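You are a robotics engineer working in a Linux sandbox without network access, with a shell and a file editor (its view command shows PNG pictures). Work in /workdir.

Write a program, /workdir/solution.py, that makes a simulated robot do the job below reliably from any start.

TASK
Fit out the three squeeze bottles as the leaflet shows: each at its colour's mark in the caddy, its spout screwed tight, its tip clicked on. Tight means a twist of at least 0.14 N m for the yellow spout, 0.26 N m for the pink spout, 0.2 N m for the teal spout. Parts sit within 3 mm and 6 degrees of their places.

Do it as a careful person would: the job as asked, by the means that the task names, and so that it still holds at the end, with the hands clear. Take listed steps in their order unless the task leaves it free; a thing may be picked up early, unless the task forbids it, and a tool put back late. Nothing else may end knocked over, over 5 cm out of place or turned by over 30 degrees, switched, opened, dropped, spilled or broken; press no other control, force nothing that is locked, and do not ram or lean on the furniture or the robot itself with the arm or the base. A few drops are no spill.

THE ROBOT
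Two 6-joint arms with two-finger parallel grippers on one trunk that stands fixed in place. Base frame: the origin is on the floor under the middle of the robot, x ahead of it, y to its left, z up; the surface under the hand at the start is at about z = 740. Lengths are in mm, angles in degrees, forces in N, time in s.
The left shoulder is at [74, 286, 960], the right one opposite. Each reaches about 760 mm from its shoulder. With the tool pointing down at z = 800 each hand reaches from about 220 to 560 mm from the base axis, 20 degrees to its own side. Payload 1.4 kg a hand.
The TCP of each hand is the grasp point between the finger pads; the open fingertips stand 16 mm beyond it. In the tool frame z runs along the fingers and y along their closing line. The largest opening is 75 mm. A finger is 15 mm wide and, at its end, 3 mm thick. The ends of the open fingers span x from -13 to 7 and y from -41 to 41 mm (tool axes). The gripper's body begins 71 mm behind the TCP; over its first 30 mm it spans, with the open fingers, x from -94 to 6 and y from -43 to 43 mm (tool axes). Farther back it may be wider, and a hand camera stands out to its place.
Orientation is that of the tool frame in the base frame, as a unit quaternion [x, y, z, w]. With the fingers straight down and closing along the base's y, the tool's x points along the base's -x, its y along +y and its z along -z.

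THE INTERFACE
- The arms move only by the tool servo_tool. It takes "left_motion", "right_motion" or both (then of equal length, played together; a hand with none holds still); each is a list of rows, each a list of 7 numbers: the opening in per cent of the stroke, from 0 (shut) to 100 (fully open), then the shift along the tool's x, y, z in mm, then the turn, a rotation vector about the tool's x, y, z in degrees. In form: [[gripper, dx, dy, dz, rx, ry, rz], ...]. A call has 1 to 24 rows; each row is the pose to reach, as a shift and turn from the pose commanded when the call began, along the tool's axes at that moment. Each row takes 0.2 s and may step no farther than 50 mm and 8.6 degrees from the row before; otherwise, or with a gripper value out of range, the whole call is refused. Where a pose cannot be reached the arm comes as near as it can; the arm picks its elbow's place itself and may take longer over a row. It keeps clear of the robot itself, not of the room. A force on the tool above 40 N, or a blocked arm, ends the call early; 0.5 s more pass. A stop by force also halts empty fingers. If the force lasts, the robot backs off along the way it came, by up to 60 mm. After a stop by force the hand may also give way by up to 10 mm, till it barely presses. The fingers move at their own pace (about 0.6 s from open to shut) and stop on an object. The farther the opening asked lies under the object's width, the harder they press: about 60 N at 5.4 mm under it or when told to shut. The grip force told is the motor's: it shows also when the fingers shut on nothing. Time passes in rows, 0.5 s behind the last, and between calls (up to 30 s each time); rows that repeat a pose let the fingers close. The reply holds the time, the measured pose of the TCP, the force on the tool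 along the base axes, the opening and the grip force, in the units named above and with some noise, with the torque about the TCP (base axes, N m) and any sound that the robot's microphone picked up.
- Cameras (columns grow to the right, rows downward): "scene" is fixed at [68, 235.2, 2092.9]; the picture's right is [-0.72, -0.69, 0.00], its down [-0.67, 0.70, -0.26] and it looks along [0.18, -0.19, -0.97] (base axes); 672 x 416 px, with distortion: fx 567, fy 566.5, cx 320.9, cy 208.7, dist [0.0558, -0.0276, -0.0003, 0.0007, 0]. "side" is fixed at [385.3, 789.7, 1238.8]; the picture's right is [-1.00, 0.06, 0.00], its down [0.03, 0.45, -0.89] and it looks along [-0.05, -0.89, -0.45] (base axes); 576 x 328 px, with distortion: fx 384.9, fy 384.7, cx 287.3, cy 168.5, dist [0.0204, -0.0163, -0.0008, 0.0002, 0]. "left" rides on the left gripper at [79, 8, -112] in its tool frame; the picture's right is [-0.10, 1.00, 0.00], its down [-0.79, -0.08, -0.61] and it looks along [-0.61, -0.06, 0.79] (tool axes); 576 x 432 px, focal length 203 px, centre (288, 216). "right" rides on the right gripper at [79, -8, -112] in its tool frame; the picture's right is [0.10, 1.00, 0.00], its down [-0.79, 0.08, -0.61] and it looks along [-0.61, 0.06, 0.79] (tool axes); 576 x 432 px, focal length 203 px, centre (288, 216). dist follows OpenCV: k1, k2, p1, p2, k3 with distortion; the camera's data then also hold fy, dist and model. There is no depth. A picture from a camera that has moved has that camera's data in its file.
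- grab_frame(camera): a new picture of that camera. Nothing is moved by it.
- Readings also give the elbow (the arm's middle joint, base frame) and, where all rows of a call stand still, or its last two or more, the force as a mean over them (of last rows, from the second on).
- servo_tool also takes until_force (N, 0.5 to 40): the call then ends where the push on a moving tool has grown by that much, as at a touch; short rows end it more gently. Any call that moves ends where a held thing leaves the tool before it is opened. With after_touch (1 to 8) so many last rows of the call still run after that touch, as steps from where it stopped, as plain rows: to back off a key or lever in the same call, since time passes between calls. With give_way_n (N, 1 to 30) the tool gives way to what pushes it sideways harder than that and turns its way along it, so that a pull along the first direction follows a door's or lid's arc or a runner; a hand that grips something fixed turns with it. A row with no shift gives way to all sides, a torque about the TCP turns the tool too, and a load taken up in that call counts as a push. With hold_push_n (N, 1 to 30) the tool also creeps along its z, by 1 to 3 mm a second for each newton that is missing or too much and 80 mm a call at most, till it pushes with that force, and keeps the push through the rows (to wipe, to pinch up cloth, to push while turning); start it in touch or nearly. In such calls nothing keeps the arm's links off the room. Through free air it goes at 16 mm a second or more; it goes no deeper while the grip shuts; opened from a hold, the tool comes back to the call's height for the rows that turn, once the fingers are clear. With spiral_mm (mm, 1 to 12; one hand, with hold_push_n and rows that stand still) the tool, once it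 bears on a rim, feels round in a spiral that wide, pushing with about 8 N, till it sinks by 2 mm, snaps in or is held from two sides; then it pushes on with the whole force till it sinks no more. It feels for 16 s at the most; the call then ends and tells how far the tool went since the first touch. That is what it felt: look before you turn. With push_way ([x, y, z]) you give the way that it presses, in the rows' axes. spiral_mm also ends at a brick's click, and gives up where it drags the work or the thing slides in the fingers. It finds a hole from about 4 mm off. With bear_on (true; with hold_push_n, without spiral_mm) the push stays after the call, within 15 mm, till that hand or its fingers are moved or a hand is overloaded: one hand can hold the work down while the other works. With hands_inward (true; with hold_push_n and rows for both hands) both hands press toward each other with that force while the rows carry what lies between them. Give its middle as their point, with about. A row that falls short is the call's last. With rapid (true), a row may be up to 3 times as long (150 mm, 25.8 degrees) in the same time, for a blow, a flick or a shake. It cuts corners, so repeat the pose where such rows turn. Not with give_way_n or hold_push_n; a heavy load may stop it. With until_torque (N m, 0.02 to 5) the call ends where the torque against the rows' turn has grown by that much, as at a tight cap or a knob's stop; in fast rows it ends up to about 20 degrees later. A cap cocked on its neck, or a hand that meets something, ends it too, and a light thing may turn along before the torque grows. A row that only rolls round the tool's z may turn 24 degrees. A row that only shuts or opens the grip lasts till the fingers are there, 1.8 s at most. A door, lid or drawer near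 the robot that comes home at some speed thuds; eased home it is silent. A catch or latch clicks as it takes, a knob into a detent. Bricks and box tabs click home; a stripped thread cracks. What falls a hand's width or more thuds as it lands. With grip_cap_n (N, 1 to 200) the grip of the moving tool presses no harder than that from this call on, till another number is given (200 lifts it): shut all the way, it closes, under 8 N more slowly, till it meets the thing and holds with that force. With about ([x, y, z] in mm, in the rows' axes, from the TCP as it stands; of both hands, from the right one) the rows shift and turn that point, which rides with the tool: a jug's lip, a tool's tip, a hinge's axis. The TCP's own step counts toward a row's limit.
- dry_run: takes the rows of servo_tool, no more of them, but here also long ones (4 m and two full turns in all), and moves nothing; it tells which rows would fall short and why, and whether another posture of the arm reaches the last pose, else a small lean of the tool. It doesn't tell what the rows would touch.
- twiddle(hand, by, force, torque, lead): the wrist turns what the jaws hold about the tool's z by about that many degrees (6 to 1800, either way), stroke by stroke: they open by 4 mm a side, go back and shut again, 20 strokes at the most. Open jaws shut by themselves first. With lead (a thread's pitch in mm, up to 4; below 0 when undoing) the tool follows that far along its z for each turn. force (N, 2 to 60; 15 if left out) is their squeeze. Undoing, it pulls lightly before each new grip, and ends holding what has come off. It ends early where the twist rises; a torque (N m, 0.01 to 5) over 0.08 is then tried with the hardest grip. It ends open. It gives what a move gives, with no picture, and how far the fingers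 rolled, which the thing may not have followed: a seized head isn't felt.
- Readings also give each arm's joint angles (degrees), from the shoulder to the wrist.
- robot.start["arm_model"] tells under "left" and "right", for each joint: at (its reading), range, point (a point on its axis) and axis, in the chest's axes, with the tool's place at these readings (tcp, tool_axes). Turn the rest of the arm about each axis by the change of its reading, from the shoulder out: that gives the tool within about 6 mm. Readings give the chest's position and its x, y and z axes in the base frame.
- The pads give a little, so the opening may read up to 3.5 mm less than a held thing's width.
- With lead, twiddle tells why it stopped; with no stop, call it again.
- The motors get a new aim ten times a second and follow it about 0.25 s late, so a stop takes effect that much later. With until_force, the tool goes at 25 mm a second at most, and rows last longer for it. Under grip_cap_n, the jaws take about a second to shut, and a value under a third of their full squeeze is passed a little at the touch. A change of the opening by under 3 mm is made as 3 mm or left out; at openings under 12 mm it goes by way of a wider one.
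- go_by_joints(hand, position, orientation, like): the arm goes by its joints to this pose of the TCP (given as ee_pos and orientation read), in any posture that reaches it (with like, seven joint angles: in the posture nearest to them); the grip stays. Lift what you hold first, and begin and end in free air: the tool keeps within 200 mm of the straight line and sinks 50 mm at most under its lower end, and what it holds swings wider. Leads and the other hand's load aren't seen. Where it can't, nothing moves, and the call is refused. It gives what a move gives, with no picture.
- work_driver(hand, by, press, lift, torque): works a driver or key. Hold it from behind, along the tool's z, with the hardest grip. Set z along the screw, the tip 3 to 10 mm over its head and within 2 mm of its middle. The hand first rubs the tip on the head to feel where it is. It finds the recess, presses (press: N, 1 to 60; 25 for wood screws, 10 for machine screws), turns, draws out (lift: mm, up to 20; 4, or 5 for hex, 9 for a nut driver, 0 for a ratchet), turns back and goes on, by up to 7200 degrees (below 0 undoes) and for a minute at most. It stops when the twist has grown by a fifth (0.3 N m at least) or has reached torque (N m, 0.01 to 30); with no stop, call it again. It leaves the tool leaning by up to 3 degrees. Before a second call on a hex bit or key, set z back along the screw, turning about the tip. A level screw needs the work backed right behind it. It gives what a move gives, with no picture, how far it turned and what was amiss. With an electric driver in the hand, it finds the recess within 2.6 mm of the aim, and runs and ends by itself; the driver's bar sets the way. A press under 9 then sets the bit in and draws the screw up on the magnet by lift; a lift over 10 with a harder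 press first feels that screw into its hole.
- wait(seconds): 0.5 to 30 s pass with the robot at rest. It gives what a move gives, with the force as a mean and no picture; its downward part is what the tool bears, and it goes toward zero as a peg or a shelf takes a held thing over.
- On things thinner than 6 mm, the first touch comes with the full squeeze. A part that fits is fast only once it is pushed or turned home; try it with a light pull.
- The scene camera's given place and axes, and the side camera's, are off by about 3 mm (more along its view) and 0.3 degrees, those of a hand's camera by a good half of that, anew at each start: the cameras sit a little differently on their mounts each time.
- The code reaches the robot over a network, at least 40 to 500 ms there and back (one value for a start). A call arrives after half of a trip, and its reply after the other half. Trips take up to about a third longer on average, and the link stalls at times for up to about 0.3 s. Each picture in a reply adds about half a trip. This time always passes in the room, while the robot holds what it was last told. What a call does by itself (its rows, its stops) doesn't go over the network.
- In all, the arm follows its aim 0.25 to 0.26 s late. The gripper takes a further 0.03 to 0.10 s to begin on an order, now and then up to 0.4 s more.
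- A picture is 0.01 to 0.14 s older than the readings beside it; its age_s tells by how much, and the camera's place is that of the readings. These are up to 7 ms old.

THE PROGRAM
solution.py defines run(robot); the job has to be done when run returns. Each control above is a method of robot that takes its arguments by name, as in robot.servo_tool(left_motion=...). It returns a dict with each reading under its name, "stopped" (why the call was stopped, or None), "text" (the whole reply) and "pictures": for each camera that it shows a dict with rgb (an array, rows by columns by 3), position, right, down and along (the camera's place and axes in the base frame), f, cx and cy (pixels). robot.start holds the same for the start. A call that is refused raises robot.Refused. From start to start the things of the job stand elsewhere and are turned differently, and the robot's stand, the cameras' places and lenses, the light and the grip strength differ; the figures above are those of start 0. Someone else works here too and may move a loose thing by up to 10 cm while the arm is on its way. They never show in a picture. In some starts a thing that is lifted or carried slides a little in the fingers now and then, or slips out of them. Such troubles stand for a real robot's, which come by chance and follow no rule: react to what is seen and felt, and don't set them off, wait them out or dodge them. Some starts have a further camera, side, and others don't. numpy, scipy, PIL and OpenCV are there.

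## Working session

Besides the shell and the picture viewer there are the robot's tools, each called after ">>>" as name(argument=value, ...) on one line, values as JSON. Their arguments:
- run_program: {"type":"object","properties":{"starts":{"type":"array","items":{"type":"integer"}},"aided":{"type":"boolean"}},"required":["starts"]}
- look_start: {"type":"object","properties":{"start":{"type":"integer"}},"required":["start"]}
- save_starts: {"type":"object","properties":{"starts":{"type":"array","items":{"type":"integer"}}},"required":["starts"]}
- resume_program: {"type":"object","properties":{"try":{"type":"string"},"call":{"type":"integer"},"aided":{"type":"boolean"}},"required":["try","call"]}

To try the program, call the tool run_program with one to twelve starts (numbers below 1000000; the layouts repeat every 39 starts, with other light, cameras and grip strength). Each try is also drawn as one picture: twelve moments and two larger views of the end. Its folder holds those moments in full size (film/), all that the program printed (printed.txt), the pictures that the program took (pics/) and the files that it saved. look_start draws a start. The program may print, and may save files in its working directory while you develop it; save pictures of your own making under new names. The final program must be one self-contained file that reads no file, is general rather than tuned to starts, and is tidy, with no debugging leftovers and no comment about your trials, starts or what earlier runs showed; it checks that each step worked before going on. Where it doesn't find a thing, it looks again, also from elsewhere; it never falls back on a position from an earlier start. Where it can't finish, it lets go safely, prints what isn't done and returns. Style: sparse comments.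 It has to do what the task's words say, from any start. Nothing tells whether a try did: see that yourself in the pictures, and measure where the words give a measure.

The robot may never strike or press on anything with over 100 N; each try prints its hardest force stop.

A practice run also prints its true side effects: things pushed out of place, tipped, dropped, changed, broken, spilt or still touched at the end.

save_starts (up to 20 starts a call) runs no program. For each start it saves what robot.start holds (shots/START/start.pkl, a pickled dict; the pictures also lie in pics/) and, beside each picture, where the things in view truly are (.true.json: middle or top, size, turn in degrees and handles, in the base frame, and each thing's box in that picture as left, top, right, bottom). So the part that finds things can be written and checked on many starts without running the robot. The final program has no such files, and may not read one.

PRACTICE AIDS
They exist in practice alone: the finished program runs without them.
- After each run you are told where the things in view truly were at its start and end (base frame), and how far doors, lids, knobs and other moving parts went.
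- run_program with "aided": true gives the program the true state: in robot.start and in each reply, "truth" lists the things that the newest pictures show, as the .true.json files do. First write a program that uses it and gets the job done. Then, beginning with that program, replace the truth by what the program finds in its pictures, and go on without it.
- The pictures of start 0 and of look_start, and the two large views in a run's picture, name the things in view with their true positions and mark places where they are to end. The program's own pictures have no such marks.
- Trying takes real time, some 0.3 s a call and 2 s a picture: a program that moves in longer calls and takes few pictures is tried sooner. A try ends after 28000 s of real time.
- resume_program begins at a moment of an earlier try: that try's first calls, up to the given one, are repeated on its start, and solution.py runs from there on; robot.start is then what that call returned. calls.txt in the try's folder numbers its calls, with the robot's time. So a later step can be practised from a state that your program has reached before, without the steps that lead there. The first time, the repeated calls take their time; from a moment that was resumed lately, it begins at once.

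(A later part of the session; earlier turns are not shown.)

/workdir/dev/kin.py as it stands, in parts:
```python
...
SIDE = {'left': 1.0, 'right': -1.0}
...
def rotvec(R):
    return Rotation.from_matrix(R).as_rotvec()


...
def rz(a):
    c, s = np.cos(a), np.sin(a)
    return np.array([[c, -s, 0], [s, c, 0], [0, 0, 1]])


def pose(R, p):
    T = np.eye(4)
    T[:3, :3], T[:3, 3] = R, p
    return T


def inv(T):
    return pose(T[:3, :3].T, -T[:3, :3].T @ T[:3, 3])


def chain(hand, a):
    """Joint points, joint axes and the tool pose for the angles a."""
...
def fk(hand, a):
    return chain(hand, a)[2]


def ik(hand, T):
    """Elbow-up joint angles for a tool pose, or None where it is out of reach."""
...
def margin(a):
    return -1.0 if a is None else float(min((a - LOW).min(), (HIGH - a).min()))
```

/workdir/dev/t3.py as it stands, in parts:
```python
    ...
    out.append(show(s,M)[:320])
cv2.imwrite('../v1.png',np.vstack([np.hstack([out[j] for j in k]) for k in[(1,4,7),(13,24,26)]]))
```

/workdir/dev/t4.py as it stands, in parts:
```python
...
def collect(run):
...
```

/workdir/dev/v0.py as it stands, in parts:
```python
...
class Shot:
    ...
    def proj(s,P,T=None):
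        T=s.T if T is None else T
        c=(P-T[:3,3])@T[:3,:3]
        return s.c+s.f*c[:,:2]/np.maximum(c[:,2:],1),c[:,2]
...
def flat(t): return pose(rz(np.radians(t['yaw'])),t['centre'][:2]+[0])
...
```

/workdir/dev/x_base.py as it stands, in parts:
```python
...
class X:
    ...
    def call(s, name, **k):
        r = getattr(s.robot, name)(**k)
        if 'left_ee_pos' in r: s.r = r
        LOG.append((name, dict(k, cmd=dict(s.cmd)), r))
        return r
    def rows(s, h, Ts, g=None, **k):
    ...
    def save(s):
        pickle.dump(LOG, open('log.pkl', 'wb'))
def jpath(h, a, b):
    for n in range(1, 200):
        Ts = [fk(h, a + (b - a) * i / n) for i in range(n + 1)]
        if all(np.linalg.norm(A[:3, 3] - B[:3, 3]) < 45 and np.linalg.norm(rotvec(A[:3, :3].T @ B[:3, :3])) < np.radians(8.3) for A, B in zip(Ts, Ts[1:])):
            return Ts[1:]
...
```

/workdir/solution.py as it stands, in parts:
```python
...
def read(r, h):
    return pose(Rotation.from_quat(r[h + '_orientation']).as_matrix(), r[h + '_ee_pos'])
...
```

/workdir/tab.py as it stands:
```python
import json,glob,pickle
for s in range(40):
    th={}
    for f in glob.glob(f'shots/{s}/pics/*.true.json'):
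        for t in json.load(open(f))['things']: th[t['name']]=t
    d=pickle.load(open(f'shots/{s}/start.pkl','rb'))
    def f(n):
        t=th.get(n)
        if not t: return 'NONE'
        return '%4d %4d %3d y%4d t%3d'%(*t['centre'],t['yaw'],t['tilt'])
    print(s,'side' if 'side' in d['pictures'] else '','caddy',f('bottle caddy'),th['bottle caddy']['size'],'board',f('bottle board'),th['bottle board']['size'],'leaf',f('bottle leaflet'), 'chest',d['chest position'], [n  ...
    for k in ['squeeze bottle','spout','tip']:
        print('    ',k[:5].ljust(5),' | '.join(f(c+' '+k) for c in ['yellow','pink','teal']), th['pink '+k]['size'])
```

```bash
cd /workdir/dev; cat > t5.py <<'E'
from t4 import *
R={}
for run in ['004_start0','004_start39','005_start7','005_start22','005_start28','005_start35']:
    R[run]=collect(run)
pickle.dump(R,open('cal.pkl','wb'))
E
python3 t5.py; cat > t6.py <<'E'
from v0 import *
R=pickle.load(open('cal.pkl','rb'))
def jac(h,a):
    P,A,T=chain(h,a)
    return np.vstack([np.cross(A,T[:3,3]-P).T,A.T])
def grav(h,a):
    P,A,T=chain(h,a)
    com=[(P[1]+P[2])/2,(P[2]+P[3])/2,P[3],P[4],(T@[-44,0,-100,1])[:3]];m=[1.47,.98,.47,.4,.75];first=[1,2,3,4,5]
    tau=np.zeros(6)
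    for c,mm,f in zip(com,m,first):
        for j in range(f+1): tau[j]+=A[j]@np.cross((c-P[j])/1000,[0,0,-9.81*mm])
    return tau
def design(h,d,use):
    a=d['a'];J=jac(h,a)*np.pi/180;Rm=d['Tm'][:3,:3]
    sg=np.tanh((ik(h,d['cmd'])-a)/np.radians(.3));g=grav(h,a)
    blocks={'q':J,'tp':np.vstack([Rm,np.zeros((3,3))]),'tr':np.vstack([np.zeros((3,3)),Rm*np.pi/180]),'b':J*sg,'g':(J*g)[:,1:5],'sg':(J*np.tanh(g/.05))[:,1:5],'w':np.vstack([np.eye(3),np.zeros((3,3))]),
      'lin':J*a, 'sin':np.hstack([J*np.sin(a),J*np.cos(a)]),'wr':np.vstack([np.zeros((3,3)),np.eye(3)*np.pi/180])}
    return np.hstack([blocks[u] for u in use]),[blocks[u].shape[1] for u in use]
if __name__=='__main__':
  for use in [['q','tp','tr'],['q','tp','tr','w'],['q','tp','tr','w','b'],['q','tp','tr','w','g'],['q','tp','tr','w','lin'],['q','tp','tr','w','b','g','sg'],['q','tp','tr','w','b','lin']]:
    print(use)
    for h in SIDE:
      allr=[]
      for run in list(R)[2:]:
        A=[];y=[];Wt=np.array([1,1,1,230,230,230])
        for d in R[run][h]:
            M,sz=design(h,d,use);A.append(M*Wt[:,None]);y.append(np.r_[d['Tt'][:3,3]-d['Tm'][:3,3],rotvec(d['Tt'][:3,:3]@d['Tm'][:3,:3].T)]*Wt)
        A=np.vstack(A);y=np.concatenate(y)
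        w=np.ones(len(y))
        for it in range(5):
            x=np.linalg.solve(A.T@(A*w[:,None])+.1*np.eye(A.shape[1]),A.T@(w*y));r=y-A@x;w=1/(1+(r/3)**2)
        r=r.reshape(-1,6)/Wt;r[:,3:]*=57.3;allr.append(r)
        if use in(['q','tp','tr','w','b'],): print('   ',h[0],len(r),x.round(1))
      print('  ',h,1.48*np.median(abs(np.vstack(allr)),0))
E
python3 t6.py
```

```text
['q', 'tp', 'tr']
   left [1.82 1.6  1.7  0.27 0.35 0.21]
   right [1.44 1.87 1.65 0.26 0.33 0.24]
['q', 'tp', 'tr', 'w']
   left [1.08 1.2  1.24 0.24 0.25 0.23]
   right [1.35 1.54 1.99 0.21 0.29 0.24]
['q', 'tp', 'tr', 'w', 'b']
    l 27 [-1.1 -0.2  2.3 -2.4  0.3  0.3 -1.6  1.2 -4.6  0.5  0.1 -1.3  1.7  5.3  5.5 -0.2 -0.   0.   0.  -0.1 -0.1]
    l 27 [-0.   1.4 -0.6  1.2  1.2  0.2  1.3 -0.  -4.7 -0.3 -0.1 -0.2  4.1 -1.9  5.6 -0.3 -0.1  0.  -0.1 -0.1 -0. ]
    l 27 [-0.4 -0.1  0.5 -2.6  1.   0.1  1.8  2.6 -2.1  0.2 -0.3 -2.1 -9.3 -0.6  6.2 -0.1  0.   0.  -0.  -0.1 -0. ]
    l 20 [-0.3  0.1  0.3  2.2 -0.1 -1.   0.6  0.  -4.5 -0.2  0.4  1.  10.5  0.6  3.  -0.2 -0.1  0.  -0.1  0.  -0. ]
   left [1.13 1.03 1.13 0.21 0.25 0.18]
    r 26 [-0.6  0.9  0.8  1.4 -1.  -0.5 -0.7  0.6 -4.1 -0.4 -0.   0.   1.6  3.   4.9 -0.2 -0.1 -0.  -0.  -0.   0.1]
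    r 27 [ 0.2  0.4 -0.1  1.8 -1.2 -0.7 -0.8  0.5  1.6 -0.2  0.3  0.3  3.4 -2.4  2.9 -0.2 -0.  -0.  -0.1 -0.1  0. ]
    r 26 [ 0.2  0.3 -0.   1.9 -1.2  0.   2.7  0.5 -4.9  0.2  0.4 -0.4  4.6  2.3  1.4  0.   0.   0.1 -0.1 -0.1 -0. ]
    r 25 [ 0.2  1.1 -1.   1.9 -0.9  1.4  2.8 -0.6 -4.9 -0.2  0.2 -1.   5.   0.4  2.7 -0.2 -0.1 -0.  -0.2  0.1 -0.1]
   right [1.21 1.05 1.51 0.2  0.27 0.24]
['q', 'tp', 'tr', 'w', 'g']
   left [1.13 1.21 1.09 0.18 0.23 0.22]
   right [1.53 1.38 1.85 0.21 0.3  0.26]
['q', 'tp', 'tr', 'w', 'lin']
   left [0.81 1.19 1.21 0.23 0.24 0.2 ]
   right [1.34 1.61 1.5  0.17 0.27 0.24]
['q', 'tp', 'tr', 'w', 'b', 'g', 'sg']
   left [1.16 1.14 0.93 0.18 0.25 0.19]
   right [1.35 0.85 1.33 0.19 0.21 0.22]
['q', 'tp', 'tr', 'w', 'b', 'lin']
   left [0.82 0.96 1.25 0.21 0.22 0.16]
   right [1.33 0.96 1.18 0.18 0.25 0.24]
```

```bash
cd /workdir/dev; cat > t7.py <<'E'
from t6 import *
for run in ['005_start7','005_start22','005_start35']:
  L=pickle.load(open(f'../runs/{run}/log.pkl','rb'))
  for h in SIDE:
    E=[];Tq=[];G=[]
    for n,k,r in L:
        if n=='servo_tool' and h+'_mean force' in r and h+'_motion' in k and h+'_ft_torque' in r:
            Tm=pose(Rotation.from_quat(r[h+'_orientation']).as_matrix(),r[h+'_ee_pos']);a=ik(h,Tm);J=jac(h,a);J[:3]/=1000
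            E.append(a-ik(h,k['cmd'][h]));Tq.append(J.T@np.r_[r[h+'_wrist_force'],r[h+'_ft_torque']]);G.append(grav(h,a))
    E=np.array(E);Tq=np.array(Tq);G=np.array(G)
    K=(E*Tq).sum(0)/(E*E).sum(0)
    print(run,h,len(E),'K',K,'res',(Tq-E*K).std(0),'|e|',np.degrees(np.percentile(abs(E),70,axis=0)),'mean',np.degrees(E.mean(0)))
# fingertip places
for s in range(0,40,5):
    d=pickle.load(open(f'../shots/{s}/start.pkl','rb'));o=[]
    for h in SIDE:
        p=d['pictures'][h];Tm=pose(Rotation.from_quat(d[h+'_orientation']).as_matrix(),d[h+'_ee_pos']);S=Shot(p);X=inv(Tm)@S.T
        m=(p['rgb'].max(2)<70).astype(np.uint8);m=cv2.morphologyEx(m,cv2.MORPH_OPEN,np.ones((2,2)))
        n,lab=cv2.connectedComponents(m);m=lab==lab[400,280]
        for x0,x1,y in[(200,288,-37.5),(288,380,37.5)]:
            ys,xs=np.nonzero(m[:,x0:x1]);uv=S.proj((Tm@[6,y,16,1])[None,:3])[0][0]
            o.append((int(xs[ys==ys.min()].mean()+x0),int(ys.min()),*uv.round(1).tolist()))
    print(s,o)
E
python3 t7.py
```

```text
005_start7 left 27 K [ 19.76 -14.16  57.09  -9.87   0.91   2.67] res [0.19 0.28 0.44 0.64 0.09 0.08] |e| [0.22 1.09 0.83 0.58 0.75 0.57] mean [-0.09 -0.17 -0.04  0.11 -0.35  0.18]
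005_start7 right 27 K [ 11.77 -13.44  69.29 -56.53   2.31  -3.24] res [0.26 0.48 0.41 0.48 0.11 0.08] |e| [0.35 1.31 0.97 0.67 0.63 0.63] mean [-0.01 -0.57  0.38 -0.03  0.01 -0.09]
005_start22 left 27 K [ -1.21  -9.45  58.45 -18.85   4.13   1.21] res [0.27 0.34 0.42 0.58 0.11 0.08] |e| [0.4  1.09 0.86 0.62 0.89 0.68] mean [-0.03  0.07 -0.05  0.05 -0.13 -0.36]
005_start22 right 27 K [  8.94 -12.76  58.32 -24.58   4.15   2.62] res [0.38 0.38 0.42 0.61 0.15 0.07] |e| [0.38 1.26 1.09 0.68 0.93 0.63] mean [-0.12  0.07 -0.02  0.07  0.15 -0.11]
005_start35 left 27 K [ 47.16 -12.    63.17 -13.53  -3.45   3.38] res [0.26 0.25 0.34 0.72 0.1  0.09] |e| [0.31 1.15 0.94 0.71 0.48 0.61] mean [ 0.04 -0.11  0.12  0.03 -0.15  0.26]
005_start35 right 27 K [ 12.96  -4.24  60.29 -27.54   4.68   0.11] res [0.23 0.41 0.29 0.62 0.1  0.09] |e| [0.4  1.41 0.77 0.59 0.59 0.63] mean [-0.13  0.3  -0.07  0.09 -0.24 -0.18]
0 [(234, 194, 237.4, 192.0), (342, 184, 340.8, 182.9), (231, 183, 237.0, 180.2), (342, 193, 341.1, 189.1)]
5 [(235, 195, 237.0, 191.1), (344, 185, 340.9, 182.2), (236, 185, 234.8, 182.3), (379, 174, 338.8, 191.2)]
10 [(235, 189, 236.2, 192.6), (344, 185, 339.5, 183.6), (234, 183, 237.8, 182.5), (342, 192, 341.2, 191.4)]
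15 [(234, 199, 236.2, 192.7), (340, 190, 339.4, 183.8), (236, 186, 236.7, 181.5), (345, 196, 340.6, 190.5)]
20 [(234, 192, 236.0, 192.9), (379, 164, 339.2, 184.3), (234, 185, 237.3, 182.8), (350, 185, 341.0, 191.8)]
25 [(233, 195, 235.9, 193.2), (343, 186, 339.1, 184.1), (232, 188, 238.2, 182.9), (338, 197, 341.8, 191.5)]
30 [(234, 193, 235.7, 191.0), (379, 177, 339.8, 182.1), (236, 184, 235.5, 184.6), (350, 192, 338.7, 193.5)]
35 [(235, 194, 234.9, 192.1), (343, 185, 338.1, 183.4), (234, 187, 237.8, 183.8), (340, 194, 341.0, 192.8)]
```

```bash
cd /workdir/dev; cat > x3.py <<'E'
def run(robot):
    x = X(robot); h = 'left'
    c = robot.start['pictures']['side']
    def goto(h, a, hold=3, g=None):
        x.rows(h, jpath(h, ik(h, x.cmd[h]), a) + [fk(h, a)] * hold, g=g)
        if any('out of reach' in k for k in x.r): print('SHORT', x.r['text'][-300:])
    try:
        z = c['down'] / np.linalg.norm(c['down']); xx = c['right'] - z * (z @ c['right']); xx /= np.linalg.norm(xx)
        R = np.array([xx, np.cross(z, xx), z]).T
        p = c['position'] + 520 * c['along'] + 70 * z
        for roll, g in [(0, 100), (90, 100), (90, 0), (-90, 100)]:
            T = pose(R @ rz(np.radians(roll)), p); a = ik(h, T); print(p, roll, margin(a))
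            if margin(a) < 0.02: continue
            goto(h, a, g=g, hold=5); x.call('grab_frame', camera='side')
    finally:
        x.save()
E
cat kin.py x_base.py x3.py > ../solution.py
```

```text
(no output)
```

>>> run_program(starts=[0])

```text
start 0: the program ran to its end; ended at 18 s after 9 calls; force stops 0; side effects: none; picture: runs/006_start0/film.png
truly, at the start (base frame, mm): bottle caddy middle [400.0, -40.0, 767.0], turned -90.0 degrees; yellow squeeze bottle middle [454.0, 122.0, 801.0], turned -151.0 degrees; pink squeeze bottle middle [406.0, 293.0, 761.0], turned 179.0 degrees; teal squeeze bottle middle [318.0, 195.0, 801.0], turned -54.0 degrees; yellow spout middle [427.0, -355.0, 752.0], turned -172.0 degrees; yellow tip middle [343.0, -88.0, 755.0], turned 38.0 degrees; pink spout middle [291.0, -210.0, 765.0], turned -63.0 degrees; pink tip middle [267.0, 32.0, 755.0], turned 21.0 degrees; teal spout middle [431.0, -196.0, 765.0], turned 67.0 degrees; teal tip middle [287.0, -63.0, 755.0], turned 59.0 degrees; bottle board middle [365.0, -40.0, 744.0], turned -90.0 degrees; bottle leaflet middle [666.0, -72.0, 873.0], turned -105.0 degrees
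truly, at the end (base frame, mm): bottle caddy middle [400.0, -40.0, 767.0], turned -90.0 degrees; yellow squeeze bottle middle [454.0, 122.0, 801.0], turned -151.0 degrees; pink squeeze bottle middle [406.0, 293.0, 761.0], turned 179.0 degrees; teal squeeze bottle middle [318.0, 195.0, 801.0], turned -54.0 degrees; yellow spout middle [427.0, -355.0, 752.0], turned -172.0 degrees; yellow tip middle [343.0, -88.0, 755.0], turned 38.0 degrees; pink spout middle [291.0, -210.0, 765.0], turned -63.0 degrees; pink tip middle [267.0, 32.0, 755.0], turned 21.0 degrees; teal spout middle [431.0, -196.0, 765.0], turned 67.0 degrees; teal tip middle [287.0, -63.0, 755.0], turned 59.0 degrees; bottle board middle [365.0, -40.0, 744.0], turned -90.0 degrees; bottle leaflet middle [666.0, -72.0, 873.0], turned -105.0 degrees
[360.35 358.88 940.35] 0 0.410096506520253
[360.35 358.88 940.35] 90 0.4537112036975645
[360.35 358.88 940.35] 90 0.4537112036975645
[360.35 358.88 940.35] -90 0.43414528727725143
```

```bash
cd /workdir/dev; cat > t8.py <<'E'
from v0 import *
L=pickle.load(open('../runs/006_start0/log.pkl','rb'));out=[]
for n,k,r in L:
    if 'left_ee_pos' in r: last=r
    if n!='grab_frame': continue
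    p=r['pictures']['side'];s=Shot(p);Tm=pose(Rotation.from_quat(last['left_orientation']).as_matrix(),last['left_ee_pos'])
    i=len(out)
    a,b=np.meshgrid(np.arange(-130,130,.5),np.arange(-260,40,.5))
    P=np.c_[a.ravel(),0*a.ravel(),b.ravel()] if i==0 else np.c_[0*a.ravel(),a.ravel(),b.ravel()]
    uv=s.proj(P@Tm[:3,:3].T+Tm[:3,3])[0].astype(np.float32).reshape(*a.shape,2)
    im=cv2.remap(p['rgb'][:,:,::-1],uv[...,0],uv[...,1],cv2.INTER_CUBIC);im=(255*(im/255.)**.6).astype(np.uint8).copy()
    for v in range(-120,130,20):
        im[::4,int((v+130)*2)]=(0,255,0);cv2.putText(im,str(v),(int((v+130)*2)-12,595),0,.35,(255,0,0))
    for v in range(-240,40,20):
        im[int((v+260)*2),::4]=(0,255,0);cv2.putText(im,str(v),(0,int((v+260)*2)),0,.35,(255,0,0))
    out.append(im)
cv2.imwrite('../v1.png',np.hstack(out))
E
python3 t8.py
```

```text
(no output)
```

View /workdir/v1.png

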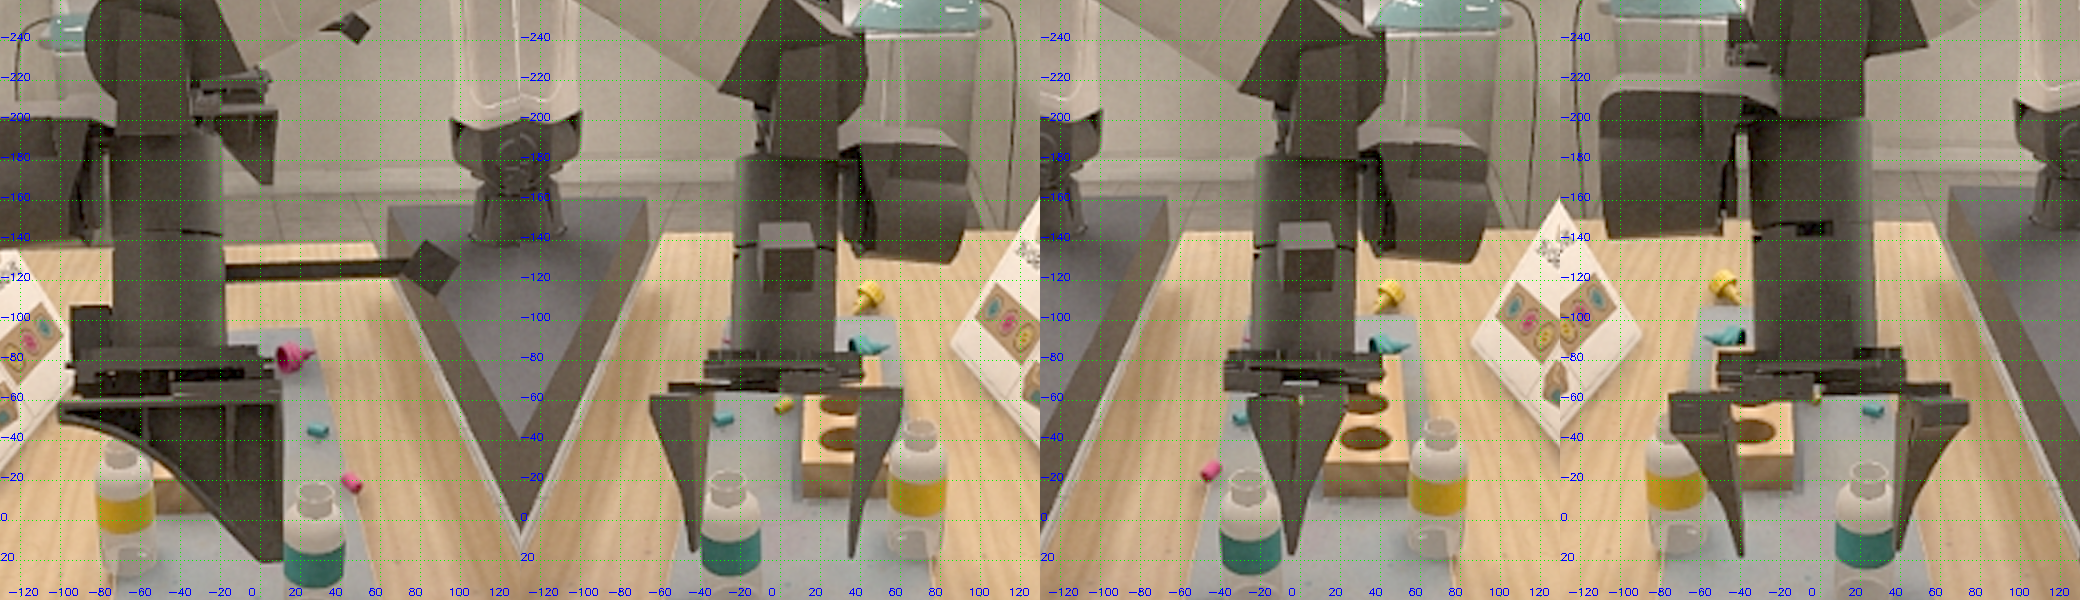

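```bash
cd /workdir/dev; cat > t9.py <<'E'
from v0 import *
import json,glob
def th(s):
    o={}
    for f in glob.glob(f'../shots/{s}/pics/*.true.json'):
        for t in json.load(open(f))['things']: o[t['name']]=t
    return o
def draw(im,s,C,col,k):
    for a,b in zip(C,C[1:]):
        uv,d=s.proj(np.linspace(a,b,50))
        for u in uv[d>20]: cv2.circle(im,(int(u[0]*k),int(u[1]*k)),1,col,-1)
out=[]
for st,cam in[(4,'side'),(15,'side'),(25,'side'),(25,'scene')]:
    d=pickle.load(open(f'../shots/{st}/start.pkl','rb'));s=Shot(d['pictures'][cam]);im=cv2.resize(s.rgb[:,:,::-1],(864,int(864*s.rgb.shape[0]/s.rgb.shape[1])));k=864/s.rgb.shape[1]
    for z in(850,900): draw(im,s,np.array([[160,-420,z],[160,420,z],[-80,420,z],[-80,-420,z],[160,-420,z]],float),(0,255,0),k)
    t=th(st).get('bottle leaflet')
    if t:
        T=flat(t);C=np.array([[-210,-96,740],[210,-96,740],[210,50,1005],[-210,50,1005],[-210,-96,740]],float)
        draw(im,s,C@T[:3,:3].T+T[:3,3],(0,0,255),k)
    out.append(im[:492])
cv2.imwrite('../v1.png',np.vstack([np.hstack(out[:2]),np.hstack(out[2:])]))
E
python3 t9.py
```

```text
(no output)
```

View /workdir/v1.png

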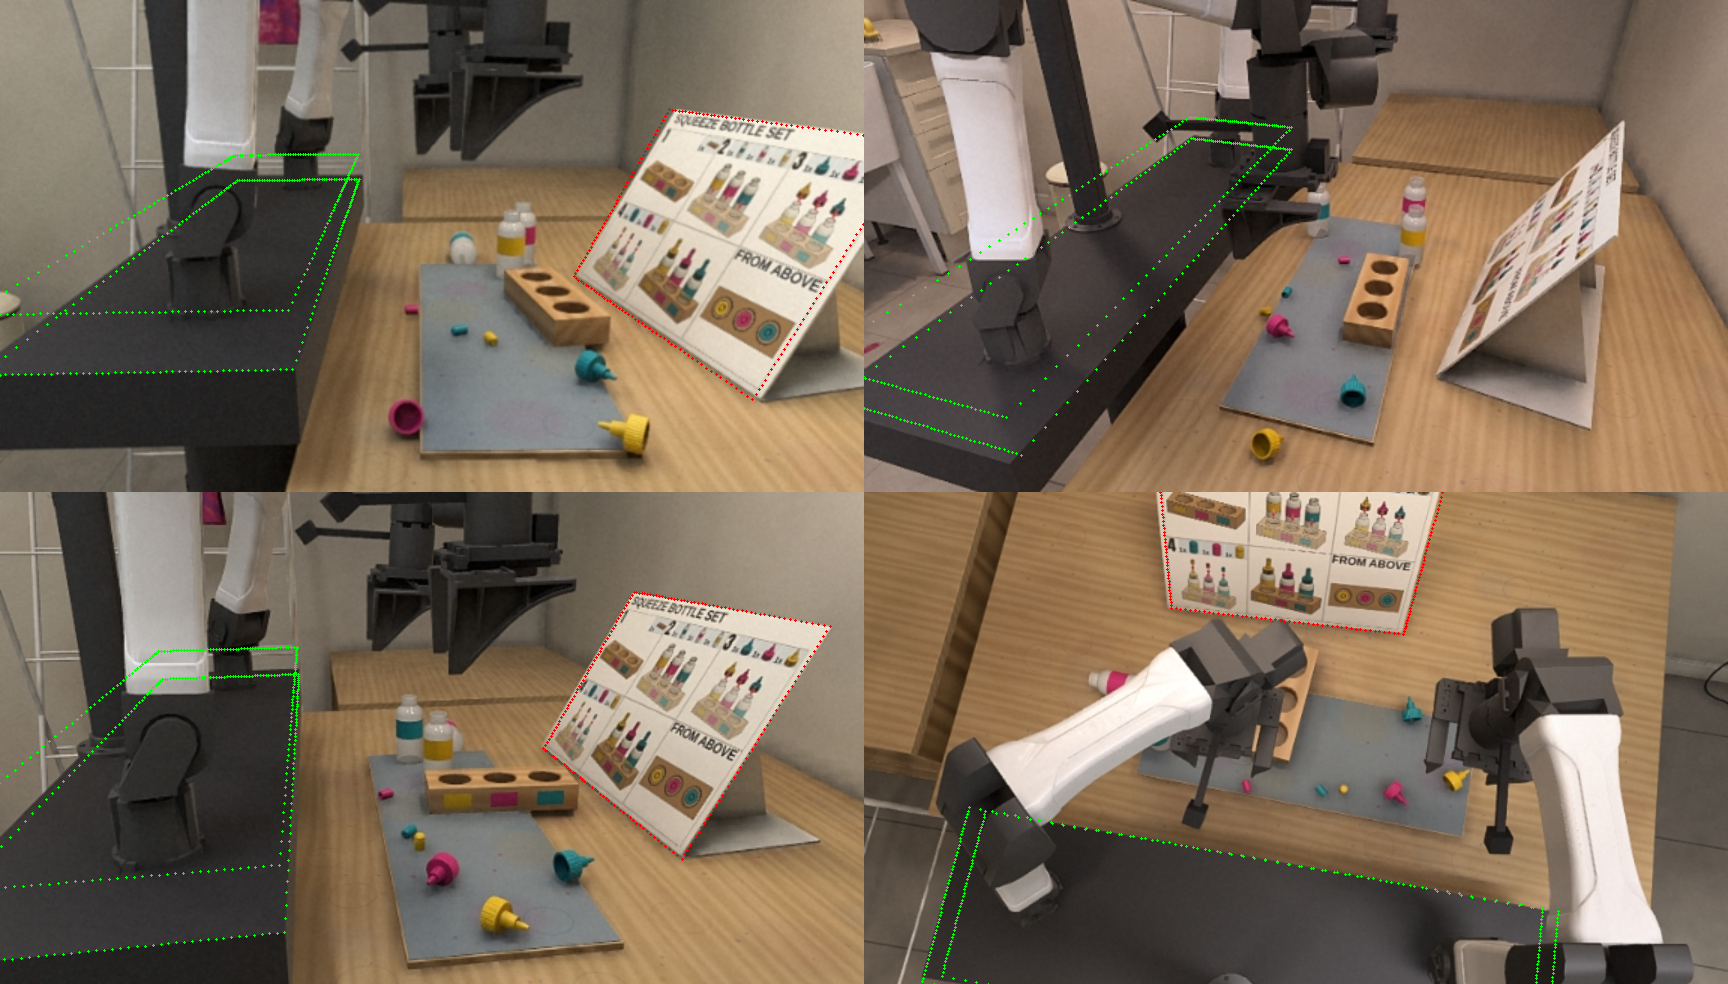

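```bash
cd /workdir/dev; cat > t10.py <<'E'
from t6 import *
# successive pictures with small joint steps: true joint step minus read joint step
for run in list(R)[2:]:
  for h in SIDE:
    D=R[run][h];o={}
    for d0,d1 in zip(D,D[1:]):
        dc=np.degrees(ik(h,d1['cmd'])-ik(h,d0['cmd']));j=abs(dc).argmax()
        if 3.9<abs(dc[j])<5.1 and np.sort(abs(dc))[-2]<.01:
            dr=d1['a']-d0['a'];E=inv(d0['Tt'])@d1['Tt'];Em=inv(d0['Tm'])@d1['Tm']
            ang=lambda E:np.degrees(np.linalg.norm(rotvec(E[:3,:3])))
            # image-plane measure: motion of a world point seen by the camera
            P=np.array([420,0,770,1.]);c0=inv(d0['Tt']@d0['X'])@P;c1=inv(d1['Tt']@d1['X'])@P
            A=chain(h,d0['a']);ax=A[1][j];pt=A[0][j]
            def moved(t):
                b=d1['a'].copy();b[j]+=t
                c=inv(d0['Tt']@inv(fk(h,d0['a']))@fk(h,b)@d0['X'])@P;return c[:2]/c[2]
            g=(moved(1e-3)-moved(0))/1e-3;t=g@(c1[:2]/c1[2]-moved(0))/(g@g)
            o[j]='J%d cmd%.1f read%.2f rot%.2f extra%.2f'%(j+1,dc[j],np.degrees(dr[j]),ang(E)-ang(Em),np.degrees(t))
    print(run[4:],h[0],' | '.join(o[j] for j in sorted(o)))
E
python3 t10.py
```

```text
start7 l J1 cmd-4.0 read-3.45 rot-0.24 extra0.27 | J2 cmd-5.0 read-3.00 rot-0.25 extra0.18 | J3 cmd-5.0 read-3.31 rot-0.16 extra0.10 | J4 cmd-4.0 read-2.68 rot-0.17 extra0.17 | J5 cmd-4.0 read-2.25 rot-0.07 extra0.22 | J6 cmd-4.0 read-2.80 rot-0.02 extra0.17
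start7 r J1 cmd-4.0 read-3.54 rot0.04 extra0.31 | J2 cmd-5.0 read-2.54 rot-0.09 extra0.30 | J3 cmd-5.0 read-4.45 rot0.56 extra0.13 | J4 cmd-4.0 read-2.73 rot-0.41 extra0.23 | J5 cmd-4.0 read-2.57 rot-0.21 extra0.10 | J6 cmd-4.0 read-2.57 rot-0.07 extra0.39
start22 l J1 cmd-4.0 read-3.36 rot-0.40 extra0.40 | J2 cmd-5.0 read-2.89 rot-0.12 extra0.16 | J3 cmd-5.0 read-3.68 rot-0.09 extra0.10 | J4 cmd-4.0 read-2.11 rot-0.08 extra0.11 | J5 cmd-4.0 read-1.83 rot0.11 extra0.35 | J6 cmd-4.0 read-2.92 rot-0.20 extra-0.09
start22 r J1 cmd-4.0 read-3.62 rot-0.02 extra0.31 | J2 cmd-5.0 read-2.75 rot0.26 extra0.29 | J3 cmd-5.0 read-3.62 rot-0.14 extra0.27 | J4 cmd-4.0 read-2.28 rot-0.09 extra0.04 | J5 cmd-4.0 read-2.15 rot-0.05 extra0.05 | J6 cmd-4.0 read-2.78 rot-0.10 extra0.11
start28 l J1 cmd-4.0 read-3.75 rot-0.19 extra0.07 | J2 cmd-5.0 read-2.86 rot-0.20 extra0.02 | J3 cmd-5.0 read-3.11 rot0.41 extra-0.13 | J4 cmd-4.0 read-1.97 rot-0.23 extra-0.06 | J5 cmd-4.0 read-2.60 rot-0.19 extra0.16 | J6 cmd-4.0 read-2.99 rot-0.12 extra0.58
start28 r J1 cmd-4.0 read-3.61 rot-0.20 extra0.35 | J2 cmd-5.0 read-3.25 rot-0.33 extra0.53 | J3 cmd-5.0 read-3.78 rot-0.36 extra0.17 | J4 cmd-4.0 read-2.74 rot-0.06 extra0.37 | J5 cmd-4.0 read-2.70 rot-0.09 extra0.50 | J6 cmd-4.0 read-2.59 rot-0.13 extra-0.04
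start35 l J1 cmd-4.0 read-3.67 rot0.25 extra0.10 | J2 cmd-5.0 read-2.44 rot1.99 extra0.51 | J3 cmd-5.0 read-4.26 rot-0.19 extra0.14
start35 r J1 cmd-4.0 read-3.44 rot-0.32 extra0.52 | J2 cmd-5.0 read-2.59 rot-0.17 extra0.27 | J3 cmd-5.0 read-3.41 rot0.33 extra0.03 | J4 cmd-4.0 read-2.87 rot-0.36 extra0.37 | J5 cmd-4.0 read-2.52 rot0.11 extra0.71 | J6 cmd-4.0 read-2.83 rot-0.14 extra0.09
```

```bash
mkdir -p /workdir/dev/src && cd /workdir/dev
cat > src/a_geometry.py <<'E'
"""Fits out three squeeze bottles: bottles into the caddy, spouts screwed on, tips clicked on."""
import itertools

import cv2
import numpy as np
from scipy.spatial.transform import Rotation

rad, norm = np.radians, np.linalg.norm

# ---------------------------------------------------------------- geometry

UP = np.array([0.0, 0.0, 1.0])
DOWN = np.diag([-1.0, 1.0, -1.0])


def unit(v):
    return v / norm(v)


def cross(a, b):
    return a[..., [1, 2, 0]] * b[..., [2, 0, 1]] - a[..., [2, 0, 1]] * b[..., [1, 2, 0]]


def rot(v):
    t = norm(v)
    if t < 1e-12:
        return np.eye(3)
    k = np.array([[0, -v[2], v[1]], [v[2], 0, -v[0]], [-v[1], v[0], 0]]) / t
    return np.eye(3) + np.sin(t) * k + (1 - np.cos(t)) * k @ k


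def rotvec(R):
    return Rotation.from_matrix(R).as_rotvec()


def rx(a):
    c, s = np.cos(a), np.sin(a)
    return np.array([[1, 0, 0], [0, c, -s], [0, s, c]])


def ry(a):
    c, s = np.cos(a), np.sin(a)
    return np.array([[c, 0, s], [0, 1, 0], [-s, 0, c]])


def rz(a):
    c, s = np.cos(a), np.sin(a)
    return np.array([[c, -s, 0], [s, c, 0], [0, 0, 1]])


def pose(R, p):
    T = np.eye(4)
    T[:3, :3], T[:3, 3] = R, p
    return T


def inv(T):
    return pose(T[:3, :3].T, -T[:3, :3].T @ T[:3, 3])


def apply(T, P):
    return np.asarray(P, float) @ T[:3, :3].T + T[:3, 3]


def local(T, P):
    return (P - T[:3, 3]) @ T[:3, :3]


def shifted(T, d):
    return pose(T[:3, :3], T[:3, 3] + d)


def angle(u, v):
    return np.degrees(np.arccos(np.clip(u @ v, -1, 1)))


def direction(tilt, heading):
    return rz(rad(heading)) @ ry(rad(tilt)) @ UP


def frame(axis):
    """Axes with z along axis and y level."""
    return rz(np.arctan2(axis[1], axis[0])) @ ry(np.arccos(np.clip(axis[2], -1, 1)))


def attitude(heading, lean=0.0):
    """Tool axes: the camera stands behind the heading and sinks with a positive lean."""
    return rz(rad(heading)) @ ry(-rad(lean)) @ DOWN


def circle(n):
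    t = np.arange(n) * 2 * np.pi / n
    return np.c_[np.cos(t), np.sin(t), np.zeros(n)]


def rectangle(a, b, z=0.0):
    return np.array([[a, -b, z], [a, b, z], [-a, b, z], [-a, -b, z]], float)


def grid(*axes):
    return np.stack(np.meshgrid(*axes, indexing='ij'), -1).reshape(-1, len(axes)).astype(float)


def box_distance(P, T, half):
    q = np.abs(local(T, P)) - half
    return norm(np.maximum(q, 0), axis=1) + np.minimum(q.max(1), 0)


# ---------------------------------------------------------------- arm kinematics

SIDE = {'left': 1.0, 'right': -1.0}
UPPER_ARM, FOREARM, WRIST_DROP = 264.0, np.array([245.0, 0.0, 60.0]), 74.0
TCP_FROM_KNUCKLE = np.array([44.0, 0.0, 166.3])
LOW = rad([-148, -88, -88, -178, -88, -118])
HIGH = rad([148, 118, 85, -2, 88, 118])


def arm_base(hand):
    return np.array([60.0, 300.0 * SIDE[hand], 960.0])


def chain(hand, a):
    """A point on each joint's axis, those axes and the tool's pose, for the joint angles a."""
    R1 = rz(a[0])
    R4 = R1 @ ry(a[1] + a[2] + a[3])
    R5 = R4 @ rx(a[4])
    R = R5 @ rz(a[5]) @ DOWN
    base = arm_base(hand)
    shoulder = base + 20 * R1[:, 0]
    elbow = shoulder + UPPER_ARM * (R1 @ ry(a[1]))[:, 2]
    wrist = elbow + R1 @ ry(a[1] + a[2]) @ FOREARM
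    knuckle = wrist - WRIST_DROP * R4[:, 2]
    return (np.array([base, shoulder, elbow, wrist, knuckle, knuckle]),
            np.array([UP, R1[:, 1], R1[:, 1], R1[:, 1], R4[:, 0], R5[:, 2]]),
            pose(R, knuckle + R @ TCP_FROM_KNUCKLE))


def fk(hand, a):
    return chain(hand, a)[2]


def jacobian(hand, a, point):
    origins, axes, _ = chain(hand, a)
    return np.vstack([cross(axes, point - origins).T, axes.T])


def ik(hand, T):
    """Elbow-up joint angles for a tool pose; None where it is too far or too near."""
    w = T[:3, 3] - T[:3, :3] @ TCP_FROM_KNUCKLE - arm_base(hand)
    yaw = np.arctan2(w[1], w[0])
    M = rz(-yaw) @ T[:3, :3] @ DOWN
    pitch = np.arctan2(M[0, 2], M[2, 2])
    r = np.hypot(w[0], w[1]) - 20 + WRIST_DROP * np.sin(pitch)
    z = w[2] + WRIST_DROP * np.cos(pitch)
    d, fore = np.hypot(r, z), norm(FOREARM)
    if not 60 < d < UPPER_ARM + fore - 0.5:
        return None
    upper = np.arctan2(r, z) - np.arccos((UPPER_ARM ** 2 + d * d - fore ** 2) / (2 * UPPER_ARM * d))
    lower = np.arctan2(FOREARM[2], FOREARM[0]) - np.arctan2(z - UPPER_ARM * np.cos(upper), r - UPPER_ARM * np.sin(upper))
    return np.array([yaw, upper, lower - upper, pitch - lower,
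                     np.arcsin(np.clip(-M[1, 2], -1, 1)), np.arctan2(M[1, 0], M[1, 1])])


def leeway(a):
    """Degrees left to the nearest joint limit or to the stretched elbow."""
    if a is None:
        return -1.0
    return np.degrees(min((a - LOW).min(), (HIGH - a).min(), a[2] + rad(62)))

E
cat > t11.py <<'E'
exec(open('src/a_geometry.py').read())
import pickle
from v0 import Shot,fit,place,rect,ring,flat,truth
# rectified mean picture of the fingers on the plane x=6.5 of the tool
acc={h:[] for h in SIDE}
y,z=np.meshgrid(np.arange(-80,80,.2),np.arange(25,-75,-.2))
for s in range(40):
    d=pickle.load(open(f'../shots/{s}/start.pkl','rb'))
    for h in SIDE:
        p=d['pictures'][h];Tm=pose(Rotation.from_quat(d[h+'_orientation']).as_matrix(),d[h+'_ee_pos']);S=Shot(p)
        uv=S.proj(apply(Tm,np.c_[np.full(y.size,6.5),y.ravel(),z.ravel()]))[0].astype(np.float32).reshape(*y.shape,2)
        acc[h].append(cv2.remap(p['rgb'].astype(np.float32),uv[...,0],uv[...,1],cv2.INTER_LINEAR))
out=[]
for h in SIDE:
    A=np.array(acc[h]);m=np.median(A,0)
    for im in (m,A[3]):
        im=(255*(im[:,:,::-1]/255)**.6).astype(np.uint8).copy()
        for v in range(-80,80,10): im[::6,int((v+80)*5)]=(0,255,0);cv2.putText(im,str(v),(int((v+80)*5)-12,495),0,.35,(255,255,0))
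        for v in range(-70,25,10): im[int((25-v)*5),::6]=(0,255,0);cv2.putText(im,str(v),(0,int((25-v)*5)),0,.35,(255,0,0))
        out.append(im)
    dark=np.mean(A.max(3)<.5*(np.median(A[:,:30].max(3),axis=(1,2))+45)[:,None,None],0)>.5
    for zz in (15,12,5,-10,-25,-40,-46):
        row=dark[int((25-zz)*5)];e=np.nonzero(np.diff(row.astype(int)))[0]/5-80;print(h,zz,e.round(1))
cv2.imwrite('../v1.png',np.vstack([np.hstack(out[:2]),np.hstack(out[2:])]))
E
python3 t11.py
```

```text
left 15 [-39.8 -39.6]
left 12 [-41.8 -37.4  36.6  39.8]
left 5 [-42.2 -34.4  34.8  41. ]
left -10 [-45.8 -30.4  32.4  43.8]
left -25 [-50.8 -27.4  30.4  49.6]
left -40 [-57.2 -24.8  28.6  55.8]
left -46 [-59.4 -23.6  28.   58.2]
right 15 [37.8 39.6]
right 12 [-41.  -39.2  35.6  40.8]
right 5 [-42.6 -36.4  32.8  41.2]
right -10 [-45.2 -33.8  29.   44.2]
right -25 [-51.  -31.8  26.2  49. ]
right -40 [-57.4 -29.8  23.6  55.4]
right -46 [-60.  -29.2  22.4  57.8]
```

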